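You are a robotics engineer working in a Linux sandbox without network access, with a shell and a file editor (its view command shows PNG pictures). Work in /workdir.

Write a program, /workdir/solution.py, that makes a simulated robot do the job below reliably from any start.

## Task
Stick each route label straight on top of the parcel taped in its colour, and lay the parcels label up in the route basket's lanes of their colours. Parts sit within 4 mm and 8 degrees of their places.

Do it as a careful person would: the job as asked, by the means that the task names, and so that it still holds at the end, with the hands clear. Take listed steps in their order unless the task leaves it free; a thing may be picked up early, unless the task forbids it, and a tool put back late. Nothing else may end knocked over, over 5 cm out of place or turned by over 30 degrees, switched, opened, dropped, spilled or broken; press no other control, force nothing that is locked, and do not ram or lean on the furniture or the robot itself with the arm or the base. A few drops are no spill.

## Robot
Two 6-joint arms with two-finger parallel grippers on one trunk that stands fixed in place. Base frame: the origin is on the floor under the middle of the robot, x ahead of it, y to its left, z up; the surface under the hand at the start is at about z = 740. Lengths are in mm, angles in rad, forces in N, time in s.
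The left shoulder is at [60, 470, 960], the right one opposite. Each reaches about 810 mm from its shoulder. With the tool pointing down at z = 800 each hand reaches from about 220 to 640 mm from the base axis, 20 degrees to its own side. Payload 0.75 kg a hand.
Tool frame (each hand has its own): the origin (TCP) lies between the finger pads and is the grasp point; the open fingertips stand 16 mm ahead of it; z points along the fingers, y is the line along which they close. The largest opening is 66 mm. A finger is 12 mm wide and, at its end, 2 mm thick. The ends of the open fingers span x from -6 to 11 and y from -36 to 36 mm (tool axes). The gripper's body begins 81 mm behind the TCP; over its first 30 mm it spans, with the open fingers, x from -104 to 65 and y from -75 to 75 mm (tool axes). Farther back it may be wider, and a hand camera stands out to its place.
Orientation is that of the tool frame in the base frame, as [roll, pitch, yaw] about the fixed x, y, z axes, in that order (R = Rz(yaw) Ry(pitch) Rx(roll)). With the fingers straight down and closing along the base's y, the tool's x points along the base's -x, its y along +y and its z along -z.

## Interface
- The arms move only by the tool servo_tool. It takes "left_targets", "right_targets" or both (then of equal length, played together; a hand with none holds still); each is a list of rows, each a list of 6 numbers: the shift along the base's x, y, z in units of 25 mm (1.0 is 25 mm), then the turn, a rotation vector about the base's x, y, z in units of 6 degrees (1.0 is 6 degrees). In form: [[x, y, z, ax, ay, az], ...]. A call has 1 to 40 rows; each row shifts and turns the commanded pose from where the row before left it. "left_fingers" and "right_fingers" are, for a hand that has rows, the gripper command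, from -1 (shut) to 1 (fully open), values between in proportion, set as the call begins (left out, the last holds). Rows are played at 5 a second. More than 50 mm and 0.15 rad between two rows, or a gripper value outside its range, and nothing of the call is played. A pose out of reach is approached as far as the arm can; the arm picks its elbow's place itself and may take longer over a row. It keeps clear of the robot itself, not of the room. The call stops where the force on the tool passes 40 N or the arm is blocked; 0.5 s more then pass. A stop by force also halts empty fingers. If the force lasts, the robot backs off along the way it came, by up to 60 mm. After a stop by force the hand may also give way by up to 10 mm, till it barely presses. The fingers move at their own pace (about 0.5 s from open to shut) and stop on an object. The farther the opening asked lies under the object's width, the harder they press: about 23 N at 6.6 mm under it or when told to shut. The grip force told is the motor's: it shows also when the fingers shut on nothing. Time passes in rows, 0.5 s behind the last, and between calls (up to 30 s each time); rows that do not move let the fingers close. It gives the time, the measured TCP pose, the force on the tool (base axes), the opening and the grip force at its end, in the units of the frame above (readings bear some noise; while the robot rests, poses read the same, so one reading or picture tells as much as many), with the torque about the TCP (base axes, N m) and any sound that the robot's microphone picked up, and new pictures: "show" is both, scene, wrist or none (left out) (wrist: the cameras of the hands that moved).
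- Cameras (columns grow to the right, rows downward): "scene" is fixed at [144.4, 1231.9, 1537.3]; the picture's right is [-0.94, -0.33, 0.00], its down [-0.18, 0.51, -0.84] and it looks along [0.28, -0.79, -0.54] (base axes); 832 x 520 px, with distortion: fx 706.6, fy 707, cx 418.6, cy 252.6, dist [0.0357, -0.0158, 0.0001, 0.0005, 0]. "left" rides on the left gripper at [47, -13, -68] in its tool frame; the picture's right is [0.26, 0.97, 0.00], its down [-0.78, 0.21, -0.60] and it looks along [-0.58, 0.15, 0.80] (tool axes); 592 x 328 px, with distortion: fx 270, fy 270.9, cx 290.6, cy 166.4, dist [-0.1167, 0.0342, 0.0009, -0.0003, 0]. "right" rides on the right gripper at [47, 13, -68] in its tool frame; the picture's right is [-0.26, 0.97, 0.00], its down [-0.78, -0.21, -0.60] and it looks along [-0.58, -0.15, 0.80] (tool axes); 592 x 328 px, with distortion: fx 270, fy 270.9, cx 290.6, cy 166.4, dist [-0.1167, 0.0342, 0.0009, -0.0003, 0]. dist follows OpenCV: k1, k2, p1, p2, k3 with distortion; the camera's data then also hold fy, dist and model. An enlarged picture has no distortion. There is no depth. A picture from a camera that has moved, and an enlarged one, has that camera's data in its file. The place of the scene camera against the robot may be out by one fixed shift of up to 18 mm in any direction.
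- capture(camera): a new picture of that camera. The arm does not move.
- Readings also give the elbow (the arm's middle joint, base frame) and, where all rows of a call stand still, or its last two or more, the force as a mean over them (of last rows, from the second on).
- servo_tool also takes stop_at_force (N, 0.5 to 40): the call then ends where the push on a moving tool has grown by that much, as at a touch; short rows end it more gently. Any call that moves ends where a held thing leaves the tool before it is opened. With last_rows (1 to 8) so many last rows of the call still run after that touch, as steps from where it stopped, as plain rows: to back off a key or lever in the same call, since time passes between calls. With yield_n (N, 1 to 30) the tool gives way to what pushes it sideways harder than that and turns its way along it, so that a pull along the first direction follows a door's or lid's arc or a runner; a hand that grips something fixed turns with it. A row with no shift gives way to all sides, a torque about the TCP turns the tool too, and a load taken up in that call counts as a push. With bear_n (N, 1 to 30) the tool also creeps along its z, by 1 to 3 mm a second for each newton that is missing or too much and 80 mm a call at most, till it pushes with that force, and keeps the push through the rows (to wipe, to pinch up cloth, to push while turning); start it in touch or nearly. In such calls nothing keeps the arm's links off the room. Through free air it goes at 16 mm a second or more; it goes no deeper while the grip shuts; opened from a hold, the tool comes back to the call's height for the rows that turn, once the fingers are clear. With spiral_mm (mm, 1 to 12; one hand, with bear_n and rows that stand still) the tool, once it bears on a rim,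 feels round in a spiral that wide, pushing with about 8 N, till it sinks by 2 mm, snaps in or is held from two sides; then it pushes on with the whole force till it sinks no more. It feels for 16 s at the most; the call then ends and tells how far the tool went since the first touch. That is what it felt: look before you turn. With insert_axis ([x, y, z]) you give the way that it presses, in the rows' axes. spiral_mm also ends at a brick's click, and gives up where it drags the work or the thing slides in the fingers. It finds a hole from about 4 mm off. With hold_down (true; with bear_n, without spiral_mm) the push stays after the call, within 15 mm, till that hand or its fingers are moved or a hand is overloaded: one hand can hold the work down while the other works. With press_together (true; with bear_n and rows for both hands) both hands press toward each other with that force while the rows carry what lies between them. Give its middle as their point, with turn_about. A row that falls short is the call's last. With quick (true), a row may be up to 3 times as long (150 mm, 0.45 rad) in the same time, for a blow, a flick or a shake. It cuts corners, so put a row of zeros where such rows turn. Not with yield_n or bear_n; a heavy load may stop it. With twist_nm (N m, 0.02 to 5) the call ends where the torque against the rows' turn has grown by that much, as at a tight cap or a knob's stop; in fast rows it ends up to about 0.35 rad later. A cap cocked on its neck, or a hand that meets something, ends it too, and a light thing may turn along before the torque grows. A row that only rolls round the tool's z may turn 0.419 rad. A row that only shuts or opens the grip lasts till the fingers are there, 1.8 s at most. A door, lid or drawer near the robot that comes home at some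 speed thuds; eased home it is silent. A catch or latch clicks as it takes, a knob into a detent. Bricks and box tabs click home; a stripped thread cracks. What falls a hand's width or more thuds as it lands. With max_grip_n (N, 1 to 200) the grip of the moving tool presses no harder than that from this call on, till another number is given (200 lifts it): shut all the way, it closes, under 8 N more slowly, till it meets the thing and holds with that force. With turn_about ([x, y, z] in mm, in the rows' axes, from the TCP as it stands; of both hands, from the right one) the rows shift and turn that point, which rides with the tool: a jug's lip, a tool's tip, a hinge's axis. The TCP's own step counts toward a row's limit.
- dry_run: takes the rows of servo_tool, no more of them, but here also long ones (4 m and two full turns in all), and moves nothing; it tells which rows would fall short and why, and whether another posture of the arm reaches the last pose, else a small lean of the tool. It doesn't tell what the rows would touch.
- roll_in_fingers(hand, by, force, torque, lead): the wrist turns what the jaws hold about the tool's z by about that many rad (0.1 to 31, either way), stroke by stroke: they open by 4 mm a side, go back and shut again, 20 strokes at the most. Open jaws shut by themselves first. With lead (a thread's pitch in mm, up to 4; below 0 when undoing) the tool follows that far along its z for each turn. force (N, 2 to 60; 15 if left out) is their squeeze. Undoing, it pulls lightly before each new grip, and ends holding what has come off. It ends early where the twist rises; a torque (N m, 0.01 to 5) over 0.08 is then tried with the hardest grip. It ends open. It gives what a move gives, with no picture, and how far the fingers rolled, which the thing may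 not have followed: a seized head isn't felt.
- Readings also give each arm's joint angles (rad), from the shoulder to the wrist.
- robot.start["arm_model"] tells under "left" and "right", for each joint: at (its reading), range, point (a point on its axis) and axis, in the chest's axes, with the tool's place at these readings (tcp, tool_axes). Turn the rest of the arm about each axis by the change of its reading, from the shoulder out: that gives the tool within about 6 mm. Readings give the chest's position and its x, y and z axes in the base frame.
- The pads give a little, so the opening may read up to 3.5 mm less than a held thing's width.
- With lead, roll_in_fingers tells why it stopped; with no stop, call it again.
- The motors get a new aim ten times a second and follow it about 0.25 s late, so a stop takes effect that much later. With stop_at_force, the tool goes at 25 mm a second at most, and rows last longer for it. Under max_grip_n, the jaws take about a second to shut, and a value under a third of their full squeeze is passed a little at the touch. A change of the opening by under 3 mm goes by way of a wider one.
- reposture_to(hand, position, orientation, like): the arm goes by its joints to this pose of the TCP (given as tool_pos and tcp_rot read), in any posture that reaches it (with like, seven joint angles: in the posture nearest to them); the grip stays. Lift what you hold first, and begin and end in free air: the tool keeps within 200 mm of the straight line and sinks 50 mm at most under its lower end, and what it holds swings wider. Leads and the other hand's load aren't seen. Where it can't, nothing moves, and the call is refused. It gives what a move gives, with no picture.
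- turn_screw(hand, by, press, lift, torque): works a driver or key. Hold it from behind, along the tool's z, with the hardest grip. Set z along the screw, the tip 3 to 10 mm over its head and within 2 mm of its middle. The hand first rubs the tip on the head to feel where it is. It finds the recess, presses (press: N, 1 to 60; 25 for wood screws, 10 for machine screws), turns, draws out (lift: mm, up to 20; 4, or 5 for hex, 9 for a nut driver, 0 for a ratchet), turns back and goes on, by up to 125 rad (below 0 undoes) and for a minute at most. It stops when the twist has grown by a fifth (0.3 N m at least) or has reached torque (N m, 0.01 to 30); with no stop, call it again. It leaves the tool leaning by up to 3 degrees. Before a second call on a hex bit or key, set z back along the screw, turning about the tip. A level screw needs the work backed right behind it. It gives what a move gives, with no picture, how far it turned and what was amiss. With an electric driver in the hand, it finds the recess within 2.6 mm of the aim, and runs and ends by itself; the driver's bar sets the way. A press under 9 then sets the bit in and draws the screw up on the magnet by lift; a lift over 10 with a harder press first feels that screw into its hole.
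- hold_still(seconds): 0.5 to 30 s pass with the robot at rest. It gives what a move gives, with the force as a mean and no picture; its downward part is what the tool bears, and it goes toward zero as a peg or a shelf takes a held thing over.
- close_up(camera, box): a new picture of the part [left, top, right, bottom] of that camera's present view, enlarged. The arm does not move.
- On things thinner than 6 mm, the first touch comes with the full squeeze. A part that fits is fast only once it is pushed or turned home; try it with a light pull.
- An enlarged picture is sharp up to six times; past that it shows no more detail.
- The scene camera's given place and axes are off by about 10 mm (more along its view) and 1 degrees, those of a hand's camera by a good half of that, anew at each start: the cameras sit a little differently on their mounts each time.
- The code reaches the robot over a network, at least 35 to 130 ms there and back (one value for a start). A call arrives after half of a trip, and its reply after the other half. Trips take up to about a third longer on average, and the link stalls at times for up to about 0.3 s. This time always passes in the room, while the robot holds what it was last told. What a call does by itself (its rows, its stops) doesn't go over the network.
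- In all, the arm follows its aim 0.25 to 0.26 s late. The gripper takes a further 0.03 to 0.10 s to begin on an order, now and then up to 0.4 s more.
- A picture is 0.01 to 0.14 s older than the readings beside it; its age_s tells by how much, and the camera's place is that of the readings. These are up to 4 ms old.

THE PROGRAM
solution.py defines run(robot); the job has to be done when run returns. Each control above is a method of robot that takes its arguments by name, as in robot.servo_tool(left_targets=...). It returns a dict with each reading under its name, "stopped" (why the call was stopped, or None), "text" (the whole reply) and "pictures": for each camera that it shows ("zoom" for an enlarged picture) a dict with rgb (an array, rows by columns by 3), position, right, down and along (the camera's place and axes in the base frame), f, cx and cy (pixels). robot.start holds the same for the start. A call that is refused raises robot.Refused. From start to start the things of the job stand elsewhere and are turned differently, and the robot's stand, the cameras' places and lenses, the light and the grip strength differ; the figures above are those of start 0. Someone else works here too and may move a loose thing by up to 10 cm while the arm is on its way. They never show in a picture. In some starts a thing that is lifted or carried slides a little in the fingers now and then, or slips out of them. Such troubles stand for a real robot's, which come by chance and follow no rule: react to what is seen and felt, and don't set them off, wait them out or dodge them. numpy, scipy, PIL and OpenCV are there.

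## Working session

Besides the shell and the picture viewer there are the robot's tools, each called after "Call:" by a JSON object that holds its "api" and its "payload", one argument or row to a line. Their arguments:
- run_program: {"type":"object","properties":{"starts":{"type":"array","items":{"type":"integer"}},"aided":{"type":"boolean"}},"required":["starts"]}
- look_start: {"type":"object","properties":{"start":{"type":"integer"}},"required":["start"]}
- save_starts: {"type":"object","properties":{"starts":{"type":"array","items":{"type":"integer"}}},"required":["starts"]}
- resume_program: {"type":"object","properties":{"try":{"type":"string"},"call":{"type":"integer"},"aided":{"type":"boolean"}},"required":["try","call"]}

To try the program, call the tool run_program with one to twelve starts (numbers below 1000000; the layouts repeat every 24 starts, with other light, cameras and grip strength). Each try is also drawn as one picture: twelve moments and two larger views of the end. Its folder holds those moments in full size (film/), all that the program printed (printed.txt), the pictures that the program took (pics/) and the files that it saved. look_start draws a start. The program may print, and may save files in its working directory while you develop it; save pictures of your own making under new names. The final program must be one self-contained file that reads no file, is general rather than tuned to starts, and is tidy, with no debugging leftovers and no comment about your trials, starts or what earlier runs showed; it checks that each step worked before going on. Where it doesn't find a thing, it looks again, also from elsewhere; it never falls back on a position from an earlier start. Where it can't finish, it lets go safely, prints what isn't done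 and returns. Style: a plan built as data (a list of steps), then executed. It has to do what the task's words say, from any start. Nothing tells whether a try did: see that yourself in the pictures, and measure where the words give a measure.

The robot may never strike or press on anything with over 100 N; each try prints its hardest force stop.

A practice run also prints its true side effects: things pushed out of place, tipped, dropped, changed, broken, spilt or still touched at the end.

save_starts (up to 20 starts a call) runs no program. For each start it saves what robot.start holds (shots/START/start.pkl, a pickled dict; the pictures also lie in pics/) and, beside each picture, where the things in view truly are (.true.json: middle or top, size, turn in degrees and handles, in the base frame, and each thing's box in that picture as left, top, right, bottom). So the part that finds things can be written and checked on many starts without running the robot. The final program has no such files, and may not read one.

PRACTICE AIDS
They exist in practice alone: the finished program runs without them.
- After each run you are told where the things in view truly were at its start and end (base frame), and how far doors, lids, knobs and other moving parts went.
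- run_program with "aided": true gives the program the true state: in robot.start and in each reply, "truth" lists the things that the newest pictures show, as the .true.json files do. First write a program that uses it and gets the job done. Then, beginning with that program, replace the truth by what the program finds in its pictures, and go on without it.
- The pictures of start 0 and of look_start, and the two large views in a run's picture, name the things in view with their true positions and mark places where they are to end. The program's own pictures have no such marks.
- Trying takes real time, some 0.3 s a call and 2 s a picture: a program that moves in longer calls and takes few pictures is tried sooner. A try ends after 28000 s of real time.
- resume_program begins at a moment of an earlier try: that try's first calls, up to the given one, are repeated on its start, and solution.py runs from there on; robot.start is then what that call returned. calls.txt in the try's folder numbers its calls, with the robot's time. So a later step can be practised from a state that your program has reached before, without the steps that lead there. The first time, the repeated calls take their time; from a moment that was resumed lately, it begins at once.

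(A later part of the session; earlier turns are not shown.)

```bash
cd /workdir; cat src/b_vision.py src/c_models.py
```

```text
# ---------------------------------------------------------------- pictures

def features(rgb):
    """Log brightness and two log colour ratios: their steps ignore gain and colour cast."""
    r, g, b = np.moveaxis(np.log(np.asarray(rgb, np.float32) + 12), -1, 0)
    return np.stack([(r + g + b) / 3, r - g, (r + g) / 2 - b], -1)


def contrast(inside, outside, brightness=0.0):
    """Weights that score the feature step from one paint to another as 1."""
    step = features(PAINT[inside]) - features(PAINT[outside])
    weights = step * (brightness, 1, 1)
    return weights / (weights @ step)


class View:
    """One picture with its camera. pose has the picture's right, down and along as axes."""

    def __init__(self, picture):
        self.rgb = picture["rgb"]
        self.size = np.array(self.rgb.shape[1::-1])
        self.image = cv2.GaussianBlur(features(self.rgb), (0, 0), 0.8)
        self.focal = np.array([picture["f"], picture.get("fy", picture["f"])])
        self.centre = np.array([picture["cx"], picture["cy"]])
        self.dist = np.asarray(picture.get("dist", np.zeros(5)), float)
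        self.pose = frame(picture["position"])
        axes = np.column_stack([picture[k] for k in ("right", "down", "along")])
        self.pose[:3, :3] = Rotation.from_matrix(axes).as_matrix()
        self.pivot = self.pose[:3, 3].copy()
        self.doubt = np.array([12, 12, 12, 1, 1, 1], float)
        self.hidden = np.zeros(self.rgb.shape[:2], np.uint8)

    def project(self, points):
        """Pixels and depths of points."""
        c = (points - self.pose[:3, 3]) @ self.pose[:3, :3]
        depth = np.maximum(c[..., 2], 1.0)
        x, y = c[..., 0] / depth, c[..., 1] / depth
        if self.dist.any():
            k1, k2, p1, p2 = self.dist[:4]
            r2 = np.minimum(x * x + y * y, 4.0)
            gain = 1 + k1 * r2 + k2 * r2 * r2
            x, y = (x * gain + 2 * p1 * x * y + p2 * (r2 + 2 * x * x),
                    y * gain + 2 * p2 * x * y + p1 * (r2 + 2 * y * y))
        return np.stack([x, y], -1) * self.focal + self.centre, depth

    def onto_level(self, pixels, z):
        """Where the rays through pixels meet the level z."""
        flat = (np.asarray(pixels, float) - self.centre) / self.focal
        flat = cv2.undistortPoints(flat.reshape(-1, 1, 2), np.eye(3), self.dist).reshape(-1, 2)
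        rays = np.c_[flat, np.ones(len(flat))] @ self.pose[:3, :3].T
        eye = self.pose[:3, 3]
        return eye + rays * ((z - eye[2]) / np.minimum(rays[:, 2:], -1e-3))

    def shows(self, pixels):
        inside = ((pixels > 3) & (pixels < self.size - 4)).all(-1)
        at = np.clip(pixels, 0, self.size - 1).astype(int)
        return inside & (self.hidden[at[..., 1], at[..., 0]] == 0)

    def sample(self, pixels):
        """Features at an (n, m, 2) array of pixels."""
        return cv2.remap(self.image, pixels.astype(np.float32), None, cv2.INTER_LINEAR,
                         borderMode=cv2.BORDER_REPLICATE)

    def hide(self, points, margin=3):
        """Mark the outline of a convex body as hidden."""
        pixels, depth = self.project(points)
        if (depth > 8).sum() >= 3:
            hull = cv2.convexHull(np.clip(pixels[depth > 8], -4000, 4000).astype(np.int32))
            cv2.fillConvexPoly(self.hidden, hull, 1)
            cv2.polylines(self.hidden, [hull], True, 1, 2 * margin + 1)

    def tints(self):
        """Hue, saturation and value in linear light, balanced on the grey parts of the picture.
        Glare on the tape adds white, which changes neither hue nor saturation times value."""
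        linear = (cv2.GaussianBlur(self.rgb.astype(np.float32), (0, 0), 0.7) / 255) ** 2.2
        light = self.image[..., 0]
        grey = (np.linalg.norm(self.image[..., 1:], axis=-1) < 0.3) & (light > np.median(light))
        white = np.median(linear[grey], axis=0) if grey.any() else np.float32(0.25)
        return cv2.cvtColor(linear / white, cv2.COLOR_RGB2HSV)

    def painted(self, paint, pixel=None):
        """Which pixels, or whether one, has a paint. Yellow has the hue of card, but is purer
        or stronger."""
        tints = self.tints if pixel is None else self.tints[round(pixel[1]), round(pixel[0])]
        (hue, tolerance, least, pure), (h, s, v) = HUES[paint], np.moveaxis(tints, -1, 0)
        strong = (s * v > least) | ((s > pure) & (s * v > least / 2))
        return (np.abs(wrap(h - hue)) < tolerance) & strong & (s > 0.25)

    def blobs(self, paint):
        """The pixels of each patch of a paint, the largest first."""
        mask = (self.painted(paint) & (self.hidden == 0)).astype(np.uint8)
        mask = cv2.morphologyEx(mask, cv2.MORPH_OPEN, np.ones((2, 2)))
        count, marks, stats, _ = cv2.connectedComponentsWithStats(mask)
        order = sorted(range(1, count), key=lambda i: -stats[i, cv2.CC_STAT_AREA])
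        return [np.argwhere(marks == i)[:, ::-1] for i in order[:12] if stats[i, cv2.CC_STAT_AREA] >= 8]


# ---------------------------------------------------------------- shapes as coloured edges

def edge(a, b, out, weights, faces=(), radius=0.0, room=4.0, spacing=5.0, fine=False):
    """Samples along an edge from a to b. out points from its inside paint to its outside one;
    room is how wide both paints are at least. With one face normal the edge shows while that
    face does; with two it is an outline, rounded by radius, and shows while just one of them
    does. Fine edges repeat too closely to be sought from afar."""
    a, b = np.asarray(a, float), np.asarray(b, float)
    count = max(1, round(np.linalg.norm(b - a) / spacing))
    normals = list(faces) + [(0, 0, 0)] * (2 - len(faces))
    row = np.r_[unit(b - a), unit(out), weights, normals[0], normals[1], radius, room, fine]
    return np.c_[a + np.outer((np.arange(count) + 0.5) / count, b - a), np.tile(row, (count, 1))]


def patch(middle, half_u, half_v, weights, trim=0.85, **options):
    """The four edges of a painted rectangle that faces along half_u x half_v."""
    middle, u, v = (np.asarray(p, float) for p in (middle, half_u, half_v))
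    return [edge(middle + a - trim * b, middle + a + trim * b, a, weights,
                 [unit(np.cross(u, v))], **options) for a, b in ((u, v), (-u, v), (v, u), (-v, u))]


class Thing:
    """A rigid shape: its pose, how unsure that is (mm, degrees), its edges, its solids, and
    marks (paint, point) by whose colours it is told from its like."""

    def __init__(self, name, pose, edges=(), solids=(), marks=(), doubt=(30, 30, 0, 0, 0, 10)):
        self.name, self.pose, self.solids, self.marks = name, pose, list(solids), list(marks)
        self.edges = np.vstack([np.zeros((0, 21)), *edges])
        self.doubt = np.array(doubt, float)
        self.match, self.found, self.sought = 0.0, 0, 0

    @property
    def at(self):
        return self.pose[:3, 3]

    def hides(self, eye, points, pose=None):
        """Which of the points lie behind this thing, seen from the eye."""
        back = inverse(self.pose if pose is None else pose)
        eye, rays = apply(back, eye), (points - eye) @ back[:3, :3].T
        rays = np.where(np.abs(rays) < 1e-6, 1e-6, rays)
        hidden = np.zeros(len(points), bool)
        for solid in self.solids:
            cuts = (solid[:, None] - eye) / rays
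            enter, leave = cuts.min(0).max(-1), cuts.max(0).min(-1)
            hidden |= (enter < leave) & (leave > 0) & ((1 - enter) * np.linalg.norm(rays, axis=-1) > 11)
        return hidden

    def rate(self, hits, across, fine):
        """Note how many edge samples were found, and their share along the weaker direction."""
        self.found, self.sought = int(hits.sum()), len(hits)
        share, endwise = self.found / max(self.sought, 1), np.abs(across @ self.pose[:3, 1]) < 0.6
        self.match = min((hits[group].sum() + 4 * share) / (group.sum() + 4)
                         for group in (endwise & ~fine, ~endwise & ~fine))

    def has_its_colours(self, view, others=()):
        points = apply(self.pose, [point for _, point in self.marks])
        pixels = view.project(points)[0]
        seen = view.shows(pixels)
        for other in [self, *others]:
            seen &= ~other.hides(view.pose[:3, 3], points)
        right = [view.painted(paint, pixel) for (paint, _), pixel, ok in zip(self.marks, pixels, seen) if ok]
        return len(right) > 0 and np.mean(right) > 0.45

    def outline(self, view, others=(), pose=None):
        """The edge samples that face the camera: points, outward directions across the line
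        of sight, weights, room and fineness."""
        pose = self.pose if pose is None else pose
        eye, e = apply(inverse(pose), view.pose[:3, 3]), self.edges
        sight = unit(eye - e[:, :3])
        first, second = (sight * e[:, 12:15]).sum(1), (sight * e[:, 15:18]).sum(1)
        seen = np.where(e[:, 15:18].any(1), first * second < 0,
                        (first > 0.2) | ~e[:, 12:15].any(1))
        across = np.cross(e[:, 3:6], sight)
        seen &= np.linalg.norm(across, axis=1) > 0.3
        across = unit(across) * np.sign((across * e[:, 6:9]).sum(1))[:, None]
        points = apply(pose, e[:, :3] + across * e[:, 18:19])
        seen &= ~self.hides(view.pose[:3, 3], points, pose)
        for other in others:
            if other.name != self.name:
                seen &= ~other.hides(view.pose[:3, 3], points)
        slant = np.where(e[:, 18] > 0, 1.0, np.abs((across * e[:, 6:9]).sum(1)))
        return (points[seen], across[seen] @ pose[:3, :3].T, e[seen, 9:12], (e[:, 19] * slant)[seen],
                e[seen, 20] > 0)


def moved(edges, T):
    e = np.vstack(edges).copy()
    e[:, :3] = apply(T, e[:, :3])
    for k in (3, 6, 12, 15):
        e[:, k:k + 3] = e[:, k:k + 3] @ T[:3, :3].T
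    return e


# ---------------------------------------------------------------- fitting shapes to a picture

def search(view, thing, reach, turns, others=(), step=4.0):
    """Move a thing to the level shift and the turn (a yaw or a rotation vector) at which its
    edges match the picture best."""
    grid = np.arange(-round(reach / step), round(reach / step) + 1) * step
    shifts = np.array([(x, y, 0) for x in grid for y in grid if np.hypot(x, y) <= reach + 1])
    best, best_pose = 0.0, thing.pose
    for turn in turns:
        pose = nudged(thing.pose, np.r_[0, 0, 0, turn * (UP if np.ndim(turn) == 0 else 1)])
        points, across, weights, _, fine = thing.outline(view, others, pose)
        pick = np.flatnonzero(~fine & (view.shows(view.project(points)[0]) | (reach > 60)))
        stride = len(pick) // 160 + 1
        pick = pick[::stride]
        if not len(pick):
            continue
        inner, outer = (view.project(shifts[:, None] + points[pick] + k * 0.8 * step * across[pick])[0]
                        for k in (-1, 1))
        scores = ((view.sample(inner) - view.sample(outer)) * weights[pick]).sum(-1)
        total = stride * (np.clip(scores, -0.5, 0.8) * (view.shows(inner) & view.shows(outer))).sum(1)
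        if total.max() > best:
            best, best_pose = total.max(), shifted(pose, shifts[total.argmax()])
    thing.pose = best_pose


def find_edges(view, thing, others, reach):
    """Look across each visible edge sample, reach mm to either side. Gives the samples' points,
    outward directions, fineness and scales (pixels a mm), and the offsets found (mm or nan)."""
    points, across, weights, room, fine = thing.outline(view, others)
    pixels, depth = view.project(points)
    normals = view.project(points + across)[0] - pixels
    keep = view.shows(pixels) & (depth > 20) & ~(fine & (reach > 3.5))
    points, across, weights, room, fine, pixels, normals = (
        a[keep] for a in (points, across, weights, room, fine, pixels, normals))
    scale = np.linalg.norm(normals, axis=1)
    if not len(points):
        return points, across, fine, scale, scale
    span = np.maximum(reach * scale, 2.5)
    ticks = np.linspace(-1, 1, 41)
    line = pixels[:, None] + unit(normals)[:, None] * np.outer(span, ticks)[..., None]
    gap = unit(normals) * np.clip(np.minimum(0.5 * room * scale, 0.2 * span), 1.3, None)[:, None]
    inner, outer = line - gap[:, None], line + gap[:, None]
    score = ((view.sample(inner) - view.sample(outer)) * weights[:, None]).sum(-1)
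    score *= view.shows(inner) & view.shows(outer)
    peak = (np.clip(score, 0, None) * np.exp(-0.7 * ticks ** 2)).argmax(1)
    rows = np.arange(len(peak))
    strength = score[rows, peak]
    near = np.abs(ticks - ticks[peak, None]) * span[:, None] <= 2 * np.linalg.norm(gap, axis=1)[:, None]
    mass = np.clip(score - 0.6 * strength[:, None], 0, None) * near
    offset = (mass * ticks).sum(1) / np.maximum(mass.sum(1), 1e-9) * span / scale
    offset[(strength < 0.22) | (np.abs(ticks[peak]) == 1)] = np.nan
    return points, across, fine, scale, offset


def fit(view, things, others=(), reaches=(7, 5, 3.5, 2.5, 2, 2)):
    """Adjust the camera and the things together, each within its doubt, so that the things'
    edges lie on those of the picture. Each thing gets the share and count of edges matched."""
    bodies = [view, *things]
    doubts = np.concatenate([body.doubt for body in bodies])
    free, total = doubts > 0, np.zeros(len(doubts))
    for reach in reaches:
        rows, offsets, noises = [np.zeros((0, len(doubts)))], [np.zeros(0)], [np.zeros(0)]
        for k, thing in enumerate(things, 1):
            points, across, fine, scale, offset = find_edges(view, thing, [*things, *others], reach)
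            noise = np.hypot(0.35, 0.5 / scale)
            thing.rate(np.abs(offset) < 2.5 * noise, across, fine)
            got = ~np.isnan(offset)
            points, across, row = points[got], across[got], np.zeros((got.sum(), len(doubts)))
            for index, sign, pivot in ((0, -1, view.pivot), (k, 1, thing.at)):
                row[:, 6 * index:6 * index + 6] = sign * np.c_[across, np.radians(np.cross(points - pivot, across))]
            rows.append(row), offsets.append(offset[got]), noises.append(noise[got])
        J, offset, noise = np.vstack(rows)[:, free], np.concatenate(offsets), np.concatenate(noises)
        prior, step = 1 / doubts[free] ** 2, np.zeros(free.sum())
        for tolerance in np.geomspace(reach, 0.25 * reach, 5):
            miss = (offset - J @ step) / np.maximum(tolerance, 1.5 * noise)
            weight = 1 / (1 + miss ** 2) ** 2 / (2.5 * np.maximum(noise, 0.12 * reach)) ** 2
            normal = J.T @ (J * weight[:, None]) + np.diag(prior)
            step = np.linalg.solve(normal, J.T @ (weight * offset) - prior * total[free])
        steps = np.zeros(len(doubts))
        steps[free] = step
        total += steps
        view.pose = nudged(view.pose, steps[:6], view.pivot)
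        view.pivot = view.pivot + steps[:3]
        for k, thing in enumerate(things, 1):
            thing.pose = nudged(thing.pose, steps[6 * k:6 * k + 6])



def fit_anew(view, things, others=()):
    """Seek fitted things once more nearby, in case they have caught on the wrong edges."""
    doubtful = [thing for thing in things if thing.match < 0.8]
    for thing in doubtful:
        search(view, thing, 14, [0], [*things, *others], step=2)
    if doubtful:
        fit(view, things, others, (3.5, 2.5, 2, 2))
# ---------------------------------------------------------------- the shapes of the job

def band_edges(colour):
    """A label's colour band, in the label's frame: x runs from the tab toward the band."""
    start, end, half = BAND
    return patch(((start + end) / 2, 0, 0), ((end - start) / 2, 0, 0), (0, half, 0),
                 contrast(colour, "white", 0.3), room=2.5, spacing=4)


def make_label(colour, pose, flat_from=-LABEL[0] / 2):
    """A label on a parcel, as far as it lies flat."""
    x, y, white = LABEL[0] / 2, LABEL[1] / 2, contrast("white", "card", 1.0)
    edges = band_edges(colour) + [edge((flat_from + 2, s * y, 0), (x - 2, s * y, 0), (0, s, 0), white,
                                       [UP], room=2, spacing=4, fine=True) for s in (1, -1)]
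    edges += [edge((end, 2 - y, 0), (end, y - 2, 0), (end, 0, 0), white, [UP], room=2, spacing=4, fine=True)
              for end in (x, -x) if end >= flat_from]
    return Thing(colour + " label", pose, edges, [box((-x, x), (-y, y), (-0.2, 0))],
                 [(colour, (28, k, 0)) for k in (-14, -7, 0, 7, 14)])


def make_parcel(colour, pose, covered=False, label=None):
    """A parcel about the middle of its top, x along its tape. A label may cover the tape; label
    is its pose on the parcel once that is known."""
    length, width, height = PARCELS[colour]
    radius, tape, bare = 2.0, TAPE_WIDTH / 2, 44 * covered
    half, middle = np.array([length, width, height]) / 2 - radius, np.array([0, 0, -height / 2])
    card, axes, edges = contrast("card", "table"), np.eye(3), []
    for along, (i, j) in ((0, (1, 2)), (1, (0, 2)), (2, (0, 1))):
        for si, sj in itertools.product((1, -1), repeat=2):
            faces = (si * axes[i], sj * axes[j])
            line, reach = middle + half * (faces[0] + faces[1]), half[along] - 2
            spans = [(-reach, -tape - 2), (tape + 2, reach)] if along == 1 else [(-reach, reach)]
            edges += [edge(line + a * axes[along], line + b * axes[along], faces[0] + faces[1], card,
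                           faces, radius, 3.5 if covered else 5, 3 if along == 1 else 5) for a, b in spans]
    for sx in (1, -1):
        edges.append(edge((sx * half[0], 2 - tape, -radius), (sx * half[0], tape - 2, -radius), (sx, 0, 1),
                          contrast(colour, "table"), [(sx, 0, 0), UP], radius, 5, 3))
    weights = contrast(colour, "card", 1.0 if colour in ("yellow", "orange") else 0.3)
    marks = [(colour, (x, 0, 0)) for x in np.linspace(-47, 47, 11) if abs(x) >= bare]
    for sx, sy in itertools.product((1, -1), repeat=2):
        x, y = sx * length / 2, sy * tape
        edges.append(edge((sx * bare, y, 0), (x - 2 * sx, y, 0), (0, sy, 0), weights, [UP], room=8))
        edges.append(edge((x, y, -3), (x, y, -0.55 * height), (0, sy, 0), weights, [(sx, 0, 0)], room=8))
    if label is not None:
        stuck = make_label(colour, label)
        edges.append(moved([stuck.edges], label))
        marks += [(colour, apply(label, point)) for _, point in stuck.marks]
    solid = box((-length / 2, length / 2), (-width / 2, width / 2), (-height, 0))
    return Thing(colour, pose, edges, [solid], marks)


def lane_offset(colour):
    return (2 - list(PARCELS).index(colour)) * LANE_PITCH


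def make_basket(pose):
    """The basket about the middle of its underside, x toward its sign."""
    edges, blue, dividers = [], contrast("blue", "table"), np.arange(-1.5, 2) * LANE_PITCH
    corner = [(54 + 20 * np.cos(a), 176.4 + 20 * np.sin(a)) for a in np.radians([0, 30, 60, 90])]
    for sx, sy in itertools.product((1, -1), repeat=2):
        ring = np.array([(74, 0), *corner, (0, 196.4)]) * (sx, sy)
        for a, b in zip(ring, ring[1:]):
            out = unit(np.cross((*(b - a), 0), UP)) * sx * sy
            edges.append(edge((*a, 38.7), (*b, 38.7), out, blue, [UP, out - 0.35 * UP], 4.4, room=8,
                              spacing=8 if a[0] == b[0] else 4))
        edges.append(edge((62 * sx, 0, 1), (62 * sx, 170 * sy, 1), (sx, 0, -1), blue,
                          [(sx, 0, -0.35)], room=8, spacing=12, fine=True))
    for x, z, out, face in ((67.5, RIM, (-1, 0, -1), (-1, 0, 0)), (67.5, SIGN, (-1, 0, 1), (1, 0, 0))):
        edges.append(edge((x, -170, z), (x, 170, z), out, contrast("white", "blue"), [face], spacing=12))
    for colour in PARCELS:
        edges += patch((67.5, lane_offset(colour), 58.5), (0, 0, 9.9), (0, 30.5, 0),
                       contrast(colour, "white", 0.3))
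    for x, y in itertools.product(np.arange(-3, 4, 2) * 11.63, np.arange(-10, 11) * 16.31):
        if np.abs(y - dividers).min() > 7:
            edges += patch((x, y, 2), (4.4, 0, 0), (0, 4, 0), contrast("table", "blue"), room=3,
                           spacing=9, fine=True)
    walls = [box((-78, -64), (-200, 200), (0, RIM)), box((64, 78), (-200, 200), (0, RIM)),
             box((-78, 78), (-200, -186), (0, RIM)), box((-78, 78), (186, 200), (0, RIM)),
             box((67, 72), (-192, 192), (0, SIGN))]
    return Thing("basket", pose, edges, walls + [box((-66, 66), (y - 2, y + 2), (0, 30)) for y in dividers],
                 [("blue", (-73, y, RIM - 1)) for y in range(-160, 161, 40)])


def make_dispenser(pose, slots):
    """The dispenser about the middle of its row of labels, x away from their tabs.
    slots tells how far along y the label of each colour lies."""
    dark, liner = contrast("dark", "table", 1.0) * (1, 0, 0), contrast("liner", "dark", 1.0)
    tab, back, half = contrast("white", "table", 1.0), -LABEL[0] / 2, LABEL[1] / 2
    edges = []
    for colour, y in slots.items():
        edges += [moved(band_edges(colour), frame((0, y, 0))),
                  edge((back, y - half + 2, 0), (back, y + half - 2, 0), (-1, 0, 0), tab, [UP], room=2.5)]
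        edges += [edge((back + 2, y + s * half, 0), (-16, y + s * half, 0), (0, s, 0), tab, [UP], room=2)
                  for s in (1, -1)]
    for y in np.arange(-150, 151, 5):
        if all(abs(y - slot) > half + 2 for slot in slots.values()):
            edges.append(edge((-7, y - 2, 0), (-7, y + 2, 0), (-1, 0, 0), liner, [UP], fine=True))
    edges += [edge((80, -150, 0), (80, 150, 0), (1, 0, 0), liner, [UP], room=3, spacing=10, fine=True),
              edge((-14, -150, -LINER), (-14, 150, -LINER), (-1, 0, -1), dark, [(-1, 0, 0)], spacing=12)]
    for s in (1, -1):
        edges += [edge((-5, 152 * s, 0), (78, 152 * s, 0), (0, s, 0), liner, [UP], room=3, spacing=10),
                  edge((-12, 155 * s, -LINER), (82, 155 * s, -LINER), (0, s, -1), dark, [(0, s, 0)], spacing=12)]
        edges += [edge((x, 155 * s, 3 - LINER), (x, 155 * s, -4), (out, s, 0), dark,
                       [(out, 0, 0), (0, s, 0)], spacing=10) for x, out in ((-14, -1), (84, 1))]
    tabs = [box((back, -14), (y - half, y + half), (-1, 0)) for y in slots.values()]
    dispenser = Thing("dispenser", pose, edges, [box((-14, 84), (-155, 155), (-LINER, -1)), *tabs],
                      [(colour, (28, y, 0)) for colour, y in slots.items()])
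    dispenser.slots = slots
    return dispenser


def make_fingers(width):
    """The edges of both fingers that the hand's own camera sees, in the tool frame."""
    edges, dark = [], contrast("dark", "table", 1.0) * (1, 0, 0)
    for s in (1, -1):
        outer, inner = np.array([7.3, s * (width / 2 + 2.5), TIP]), np.array([-2.3, s * width / 2, TIP])
        for start, slope, out in ((outer, np.array([0.21, 0.42 * s, -1]), (1, s, 0)),
                                  (inner, np.array([-0.35, 0.09 * s, -1]), (-1, -s, 0))):
            edges.append(edge(start + 1.5 * slope, start + 28 * slope, out, dark, spacing=1.5, room=3))
        edges.append(edge(inner + (1, 0, 0), inner + (8, 0, 0), (0, -s, 0.1), dark, spacing=0.8, room=3))
    return Thing("fingers", np.eye(4), edges, doubt=np.zeros(6))


def finger_section(width, side, back):
    """The corners of a finger's cross-section, so far back from its tip."""
    xs = (max(-2.3 - 0.38 * back, -30), min(7.3 + 0.25 * back, 27))
    ys = (width / 2, width / 2 + min(2.5 + 0.43 * back, 30))
    return np.array([(x, side * y, TIP - back) for x in xs for y in ys])


HAND_BODY = [box((-43, 27), (-75, 75), (-97, -73)), box((-120, -30), (-22, 22), (-135, -93)),
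             box((27, 65), (-30, 30), (-100, -68)), box((-35, 35), (-35, 35), (-230, -97))]


@functools.lru_cache(maxsize=None)
def hand_points(width):
    """Points all over a hand with its fingers that far open, in the tool frame."""
    points = []
    for side, back in itertools.product((1, -1), [0, 5, 10, 16, 23, 31, 40, 50, 62, 75]):
        corners = finger_section(width, side, back)
        points += [corners, (corners[:2] + corners[2:]) / 2]
    for low, high in HAND_BODY:
        grid = np.array(list(itertools.product(
            *(np.linspace(a, b, int((b - a) / 16) + 2) for a, b in zip(low, high)))))
        points.append(grid[((grid == low) | (grid == high)).sum(1) >= 2])
    return np.vstack(points)


def solid_points(solid, spacing=12.0):
    """Points along the edges of a solid."""
    grid = np.array(list(itertools.product(
        *(np.linspace(a, b, int((b - a) / spacing) + 2) for a, b in solid.T))))
    return grid[((grid == solid[0]) | (grid == solid[1])).sum(1) >= 2]


def clearance(points, things):
    """How near the points come to any of the things (mm; below 0 inside one)."""
    least = 1000.0
    for thing in things:
        local = apply(inverse(thing.pose), points)
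        for low, high in thing.solids:
            gaps = np.maximum(low - local, local - high)
            least = min(least, (np.linalg.norm(np.maximum(gaps, 0), axis=1) + np.minimum(gaps.max(1), 0)).min())
    return least
```

```bash
cd /workdir; cat src/d_find.py src/e_hands.py
```

```text
# ---------------------------------------------------------------- finding things anywhere in a picture

def on_bench(point):
    return 150 < point[0] < 850 and abs(point[1]) < 800


def spread_of(points):
    """The middle, the long way (degrees) and the length of level points."""
    middle, sides, turn = cv2.minAreaRect(points[:, :2].astype(np.float32))
    return np.array(middle), turn + 90 * (sides[1] > sides[0]), max(sides)


def parcel_guesses(view, colour):
    level = TABLE + PARCELS[colour][2]
    for blob in view.blobs(colour):
        middle, yaw, length = spread_of(view.onto_level(blob, level))
        if on_bench(middle) and 35 < length < 230:
            yield make_parcel(colour, planar(*middle, level, yaw)), 36, np.arange(-30, 31, 7.5)


def basket_guesses(view):
    for blob in view.blobs("blue")[:2]:
        middle, yaw, length = spread_of(view.onto_level(blob, TABLE + 30))
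        if on_bench(middle) and length > 200:
            for turn, end in itertools.product((90, -90), (1, -1)):
                pose = planar(*middle, TABLE, yaw + turn) @ frame((0, end * (length / 2 - 200), 0))
                yield make_basket(pose), 40, np.arange(-12, 13, 2)


def dispenser_guesses(view):
    """Rows of five evenly spaced spots, one of each colour."""
    spots = [np.array([view.onto_level(blob, TABLE + LINER).mean(0) for blob in view.blobs(colour)])
             for colour in PARCELS]
    if not all(len(found) for found in spots):
        return
    offsets, rows = np.arange(2, -3, -1) * LABEL_PITCH, []
    for a, b in itertools.permutations(np.vstack(spots), 2):
        if a[1] > b[1] and on_bench(a) and abs(np.linalg.norm(a - b) - 4 * LABEL_PITCH) < 24:
            misses = np.array([cdist(found, np.linspace(a, b, 5)).min(0) for found in spots])
            order = linear_sum_assignment(misses)
            pose = planar(*(a + b) / 2, np.degrees(np.arctan2(b[0] - a[0], a[1] - b[1])))
            rows.append((misses[order].max(), pose @ frame((-np.mean(BAND[:2]), 0, 0)), offsets[order[1]]))
    for miss, pose, slots in sorted(rows, key=lambda row: row[0])[:3]:
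        if miss < 16:
            yield make_dispenser(pose, dict(zip(PARCELS, slots))), 12, (-3, 0, 3)


def best_guess(view, guesses, others=()):
    """The guess that fits the picture best, if it fits well. The camera is left as it was."""
    fitted = []
    for thing, reach, turns in guesses:
        search(view, thing, reach, turns, others)
        seen_from = copy.copy(view)
        fit(seen_from, [thing], others)
        fit_anew(seen_from, [thing], others)
        if thing.match > 0.55 and thing.found >= 35 and thing.has_its_colours(seen_from, others):
            place = view.onto_level([seen_from.project(thing.at)[0]], thing.at[2])[0]
            thing.pose = shifted(thing.pose, place - thing.at)
            fitted.append(thing)
    return max(fitted, key=lambda thing: thing.match * thing.found, default=None)
# ---------------------------------------------------------------- cameras and hands

class Trouble(Exception):
    """A step did not work out."""


class Eye:
    """A camera. error leads from its pose as read to its pose on the map of the bench."""

    def __init__(self, bench, name):
        self.bench, self.robot, self.name = bench, bench.robot, name
        self.error, self.lens = np.zeros(6), np.eye(4)
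        self.doubt = np.array([10, 10, 10, 0.8, 0.8, 0.8])
        self.load = None

    @property
    def read(self):
        return frame(self.robot.start["pictures"]["scene"]["position"])

    @property
    def pose(self):
        return nudged(self.read, self.error)

    def view(self, part=None):
        """A new picture, or an enlarged part, placed on the map and with the arms masked out."""
        reply = (self.robot.capture(camera=self.name) if part is None
                 else self.robot.close_up(camera=self.name, box=part))
        view = View(reply["pictures"][self.name if part is None else "zoom"])
        view.mount = self.lens @ inverse(self.read) @ view.pose
        view.pose, view.pivot, view.doubt = self.pose @ view.mount, self.pose[:3, 3], self.doubt
        for hand in self.bench.hands:
            for hull in hand.hulls(fingers_only=hand is self):
                view.hide(hull)
        return view

    def adopt(self, view):
        """Take over where a fitted picture says that the camera is."""
        self.error = between(self.read, view.pose @ inverse(view.mount))
        self.doubt = np.array([3, 3, 3, 0.2, 0.2, 0.2])


class Hand(Eye):
    """An arm with its gripper and camera. load is the thing it holds, at grasp in its frame."""
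    LOST = np.array([14, 14, 10, 3, 3, 2.5])
    SURE = np.array([4, 4, 3, 1.2, 1.2, 1.2])
    LADEN = np.array([2, 2, 1.5, 0.3, 0.3, 0.4])

    def __init__(self, bench, name):
        super().__init__(bench, name)
        self.doubt, self.grasp, self.sure_at = self.LOST, np.eye(4), None
        self.errors = []             # poses as read, each with the error found there
        self.turning = np.zeros(7)    # the side to which each joint last turned

    def sense(self, what):
        return self.bench.reading[f"{self.name}_{what}"]

    @property
    def read(self):
        pose = frame(self.sense("tool_pos"))
        pose[:3, :3] = Rotation.from_euler("xyz", self.sense("tcp_rot")).as_matrix()
        return pose

    @property
    def width(self):
        return self.sense("width")

    @property
    def joints(self):
        return np.array(self.sense("joint angles"))

    @property
    def has_parcel(self):
        return self.load is not None and self.load.name in PARCELS

    def hulls(self, fingers_only):
        """The convex parts of the hand and arm, as points on the map."""
        parts = [np.vstack([finger_section(self.width, side, back) for back in backs])
                 for side in (1, -1) for backs in ((0, 20, 45), (45, 55, 65, 75, 90))]
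        if fingers_only:
            return [apply(self.pose, part) for part in parts]
        parts = [apply(self.pose, part) for part in parts + [solid_points(s, 80) for s in HAND_BODY]]
        joints = [(60, 470 * SIDE[self.name], 900), self.sense("elbow"), apply(self.pose, (0, 0, -200))]
        cube = solid_points(box((-38, 38), (-38, 38), (-38, 38)), 80)
        return parts + [np.vstack([cube + a, cube + b]) for a, b in zip(joints, joints[1:])]

    def calibrate(self):
        """Find how the camera sits on the hand from where it sees the fingers."""
        view = self.view()
        view.hidden[:] = 0
        mount, fits = inverse(self.lens) @ view.mount, []
        for depth in range(-12, 13, 4):
            fingers, trial = make_fingers(self.width), copy.copy(view)
            fingers.pose, trial.pose = shifted(inverse(mount), (0, 0, depth)), np.eye(4)
            search(trial, fingers, 18, [0], step=1.5)
            trial.pose, fingers.pose = inverse(fingers.pose), np.eye(4)
            trial.pivot, trial.doubt = trial.pose[:3, 3].copy(), np.array([30, 30, 30, 0.6, 0.6, 0.6])
            fit(trial, [fingers], reaches=(3, 2, 1.5, 1, 1))
            fits.append((fingers.found, fingers.match, trial.pose))
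        _, match, pose = max(fits, key=lambda entry: entry[0])
        if match > 0.7:
            self.lens = pose @ inverse(mount)
        return match > 0.7

    def view(self, part=None):
        near = self.sure_at is not None and apart(self.sure_at, self.read) < 80
        self.doubt = self.LADEN if self.has_parcel else self.SURE if near else self.LOST
        return super().view(part)

    def adopt(self, view):
        super().adopt(view)
        self.sure_at = self.read
        if not self.has_parcel:
            self.errors.append((self.sure_at, self.error))
        self.carry()

    def recall(self, goal):
        """Take the error that the hand had when it was nearest to a pose."""
        goal = nudged(goal, -self.error)
        if self.errors and apart(self.sure_at, goal) > 60:
            self.sure_at, self.error = min(self.errors[::-1], key=lambda entry: apart(entry[0], goal) // 25)

    def carry(self):
        if self.load:
            self.load.pose = self.pose @ self.grasp

    def margin(self, pose, branch=1):
        """How far the joints stay from their limits at a pose of the map."""
        return joints_for(self.name, nudged(pose, -self.error), branch)[1]

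    def body(self):
        """Points all over the hand and what it holds, in the tool frame."""
        held = [apply(self.grasp, solid_points(solid)) for solid in self.load.solids] if self.load else []
        return np.vstack([hand_points(round(self.width)), *held])

    def servo(self, rows, **options):
        """Play rows of mm and degrees; tells whether they were cut short."""
        for first in range(0, len(rows), 40):
            targets = (np.array(rows[first:first + 40]) / (25, 25, 25, 6, 6, 6)).tolist()
            self.bench.reading = self.robot.servo_tool(**{f"{self.name}_targets": targets}, **options)
            self.carry()
            if self.bench.reading["stopped"]:
                return True
        return False

    def lead(self, joints):
        """How far the command has to run ahead of the tool to overcome the joints' friction."""
        pose = pose_for(self.name, joints)
        lever = np.linalg.norm(pose[:2, 3] - 100 * pose[:2, 2] - (60, 470 * SIDE[self.name]))
        friction = np.array([4, 0.023 * lever, 0, 7.5, 4, 3, 3.5]) / 1000
        return between(pose, pose_for(self.name, joints + friction * self.turning))

    def move(self, *poses, pace=30.0, **options):
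        """Go straight through the poses at pace mm a row; tells whether it was cut short."""
        branch, rows = np.sign(self.joints[5]), []
        joints = joints_for(self.name, self.read, branch)[0]
        joints = self.joints if joints is None else joints
        lead = self.lead(joints)
        for a, b in zip((self.pose, *poses), poses):
            step, count = between(a, b), int(apart(a, b) / pace) + 1
            for k in range(1, count + 1):
                following = joints_for(self.name, nudged(nudged(a, step * k / count), -self.error), branch)[0]
                if following is not None:
                    self.turning = np.clip(self.turning + (following - joints) / 0.001, -1, 1)
                    joints = following
                before, lead = lead, self.lead(joints)
                rows.append(step / count + lead - before)
        return self.servo(rows, **options)

    def reach(self, *poses, pace=30.0, within=2.0):
        """Move, then make up for what the soft joints fell short."""
        for _ in range(3):
            stopped = self.move(*poses, pace=pace)
            poses, rest = poses[-1:], between(self.pose, poses[-1])
            if stopped or (pace < 20 and np.linalg.norm(rest[:3]) > 10):
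                raise Trouble(f"the {self.name} hand was held up on its way")
            if np.linalg.norm(rest[:3]) < within and np.linalg.norm(rest[3:]) < within:
                return

    def rise(self, height, pace=12.0):
        self.move(shifted(self.pose, UP * height), pace=pace)

    def set_width(self, width, rows=3):
        self.servo([np.zeros(6)] * rows, **{f"{self.name}_fingers": float(np.clip(width / 33 - 1, -1, 1))})

    def way_is_free(self, goal, branch):
        """Whether the straight way to a pose is clear of things and smooth for the joints."""
        step, joints, body = between(self.pose, goal), self.joints, self.body()
        count = int(apart(self.pose, goal) / 20) + 1
        obstacles = self.bench.obstacles(self.load)
        needed = min(20, *(clearance(apply(end, body), obstacles) - 1 for end in (self.pose, goal)))
        for k in range(1, count + 1):
            pose = nudged(self.pose, step * k / count)
            following, margin = joints_for(self.name, nudged(pose, -self.error), branch)
            if (margin < 0 or np.abs(following - joints).max() > 0.4
                    or clearance(apply(pose, body), obstacles) < needed):
                return False
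            joints = following
        return True

    def raised(self, pose, above):
        """The pose, lifted till hand and load are that far above the tallest thing."""
        lowest = apply(pose, self.body())[:, 2].min()
        return shifted(pose, UP * max(0, TABLE + SIGN + above - lowest))

    def travel(self, goal, branch=1, within=4.0):
        """Go to a pose: straight if the way is free, else over the top of everything."""
        free = self.way_is_free(goal, branch)
        self.recall(goal)
        if not free:
            self.clear(25)
            high = self.raised(goal, 25)
            if not self.way_is_free(high, branch):
                self.clear(60)
                high = self.raised(goal, 60)
                self.reposture(high, branch)
            if apart(self.pose, goal) > 15:
                self.reach(high, within=15)
        self.reach(goal, within=within)

    def clear(self, above):
        """Rise till hand and load are that far above the tallest thing."""
        height = self.raised(self.pose, above)[2, 3] - self.pose[2, 3]
        if height > 5:
            self.rise(height, pace=20)

    def reposture(self, pose, branch, splits=2):
        """Go to a pose by the joints, in stages if the robot finds no direct way."""
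        joints = joints_for(self.name, nudged(pose, -self.error), branch)[0]
        if joints is None:
            raise Trouble(f"a place is out of the {self.name} hand's reach")
        goal, turning = pose_for(self.name, joints), np.sign(joints - self.joints)
        try:
            self.bench.reading = self.robot.reposture_to(
                hand=self.name, position=goal[:3, 3].tolist(), like=joints.tolist(),
                orientation=Rotation.from_matrix(goal[:3, :3]).as_euler("xyz").tolist())
        except self.robot.Refused:
            if not splits:
                raise
            middle = (joints + self.joints) / 2
            self.reposture(self.raised(pose_for(self.name, middle), 80), np.sign(middle[5]), splits - 1)
            self.reposture(pose, branch, splits - 1)
        self.turning = turning
        self.carry()


# ---------------------------------------------------------------- the map of the bench

KNOWN = np.array([1.5, 1.5, 0, 0, 0, 1.2])
TILTS = [np.array(turn) for turn in itertools.product((0, -3, 3), repeat=3)]


class Bench:
    """Where everything is, kept up to date from the pictures."""

    def __init__(self, robot):
        self.robot, self.reading, self.things, self.anchored = robot, robot.start, {}, False
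        self.missing, self.last_view = set(), None
        self.scene = Eye(self, "scene")
        self.hands = self.left, self.right = Hand(self, "left"), Hand(self, "right")

    def standing(self):
        return [thing for thing in self.things.values() if all(thing is not hand.load for hand in self.hands)]

    def obstacles(self, *besides):
        """What a hand has to keep clear of. A leaflet leans behind the basket."""
        things = [thing for thing in self.standing() if thing not in besides]
        if "basket" in self.things:
            behind = frame(self.things["basket"].at + (95, 0, 0), (0, 22, 0))
            things.append(Thing("leaflet", behind, solids=[box((0, 200), (-400, 300), (-50, 290))]))
        return things

    def register(self, eye, view):
        """Fit the camera to the things of the map; gives those that are seen in their places,
        and those that are plainly not."""
        loads = [hand.load for hand in self.hands if hand.load]
        things = [thing for thing in self.standing()
                  if view.shows(view.project(thing.outline(view, loads)[0])[0]).sum() >= 15]
        trial, reaches = copy.copy(view), (5, 3.5, 2.5, 2, 2)
        if things and view.doubt[0] > 5:
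            pivot = frame(view.pivot)
            together = Thing("all", pivot, [moved([t.edges], inverse(pivot) @ t.pose) for t in things])
            search(view, together, 40 if self.anchored else 60, TILTS if eye is not self.scene else [0], loads, step=5)
            trial.pose = pivot @ inverse(together.pose) @ view.pose
            trial.pivot = (trial.pose @ inverse(view.mount))[:3, 3]
            reaches = (12, 9, 7, *reaches)
        before = [thing.pose for thing in things]
        fit(trial, things, loads, reaches)
        for thing, pose in zip(things, before):
            thing.pose = pose
        seen = [thing for thing in things if thing.match > 0.5 and thing.found >= 12]
        if sum(thing.found for thing in seen) < 35:
            return [], []
        view.pose, view.pivot = trial.pose, trial.pivot
        fit(view, seen, loads + [thing for thing in things if thing not in seen], (3.5, 2.5, 2, 2))
        return seen, [thing for thing in things if thing.sought > 45 and thing.match < 0.3]

    def guesses(self, view, name):
        """Where a thing may be in a picture: about its last place first, then by its colour."""
        if name in self.things:
            for reach in (36, 120):
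                thing = copy.copy(self.things[name])
                thing.doubt = np.array([30, 30, 0, 0, 0, 10.0])
                yield [(thing, reach, np.arange(-3, 4) * (7.5 if name in PARCELS else 3))]
        if name in PARCELS:
            yield parcel_guesses(view, name)
        else:
            yield basket_guesses(view) if name == "basket" else dispenser_guesses(view)

    def look(self, eye, *names, part=None):
        """Take a picture and update the map from it; gives the named things that were not seen."""
        view = eye.view(part)
        if eye is not self.scene and eye.has_parcel:
            self.check_load(eye, view)
        seen, absent = self.register(eye, view)
        if eye is self.scene:
            names = [*names, *(thing.name for thing in absent if thing.name not in names)]
        for name in names:
            if self.things.get(name) in seen:
                continue
            for guesses in self.guesses(view, name):
                thing = best_guess(view, guesses, seen)
                if thing:
                    self.things[name] = thing
                    seen.append(thing)
                    break
        if any(thing.doubt[0] > KNOWN[0] for thing in seen):
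            fit(view, seen, [hand.load for hand in self.hands if hand.load])
        for thing in seen:
            thing.doubt = KNOWN
        if seen:
            eye.adopt(view)
        if len(seen) > 1 and eye is not self.scene and not self.anchored:
            self.anchor(-eye.error[:3] * (1, 1, 0), eye)
        self.last_view, self.last_seen = view, seen
        self.missing = (self.missing | set(names)) - {thing.name for thing in seen}
        return [name for name in names if self.things.get(name) not in seen]

    def remake(self, thing):
        """Put a new shape of a thing on the map."""
        thing.doubt = KNOWN
        self.things[thing.name] = thing

    def anchor(self, shift, hand):
        """Shift the map, which came from the far scene camera, to where a hand finds things."""
        for thing in self.things.values():
            thing.pose = shifted(thing.pose, shift)
        for eye in (self.scene, hand):
            eye.error[:3] += shift
        for other in self.hands:
            other.errors = [(other.sure_at, other.error)] * (other is hand)
        self.anchored = True

    def see(self, eye, *names):
        """Look, and make sure that these things are about where the map has them."""
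        before = [self.things[name].pose for name in names]
        anchored, missed = self.anchored, self.look(eye, *names)
        if missed:
            raise Trouble(f"the {eye.name} camera does not see the {missed[0]} where it was")
        for name, pose in zip(names, before):
            if anchored and np.linalg.norm(between(pose, self.things[name].pose)) > 18:
                raise Trouble(f"the {name} has been moved")
        return self.last_view

    def check_load(self, hand, view):
        """Measure how a parcel sits in the fingers."""
        parcel, still = copy.copy(hand.load), copy.copy(view)
        still.doubt, parcel.doubt = np.zeros(6), np.array([5, 5, 4, 3, 3, 3.0])
        fit(still, [parcel])
        if parcel.match > 0.5:
            hand.grasp = inverse(hand.pose) @ parcel.pose
            hand.carry()
        return parcel.match > 0.5
```

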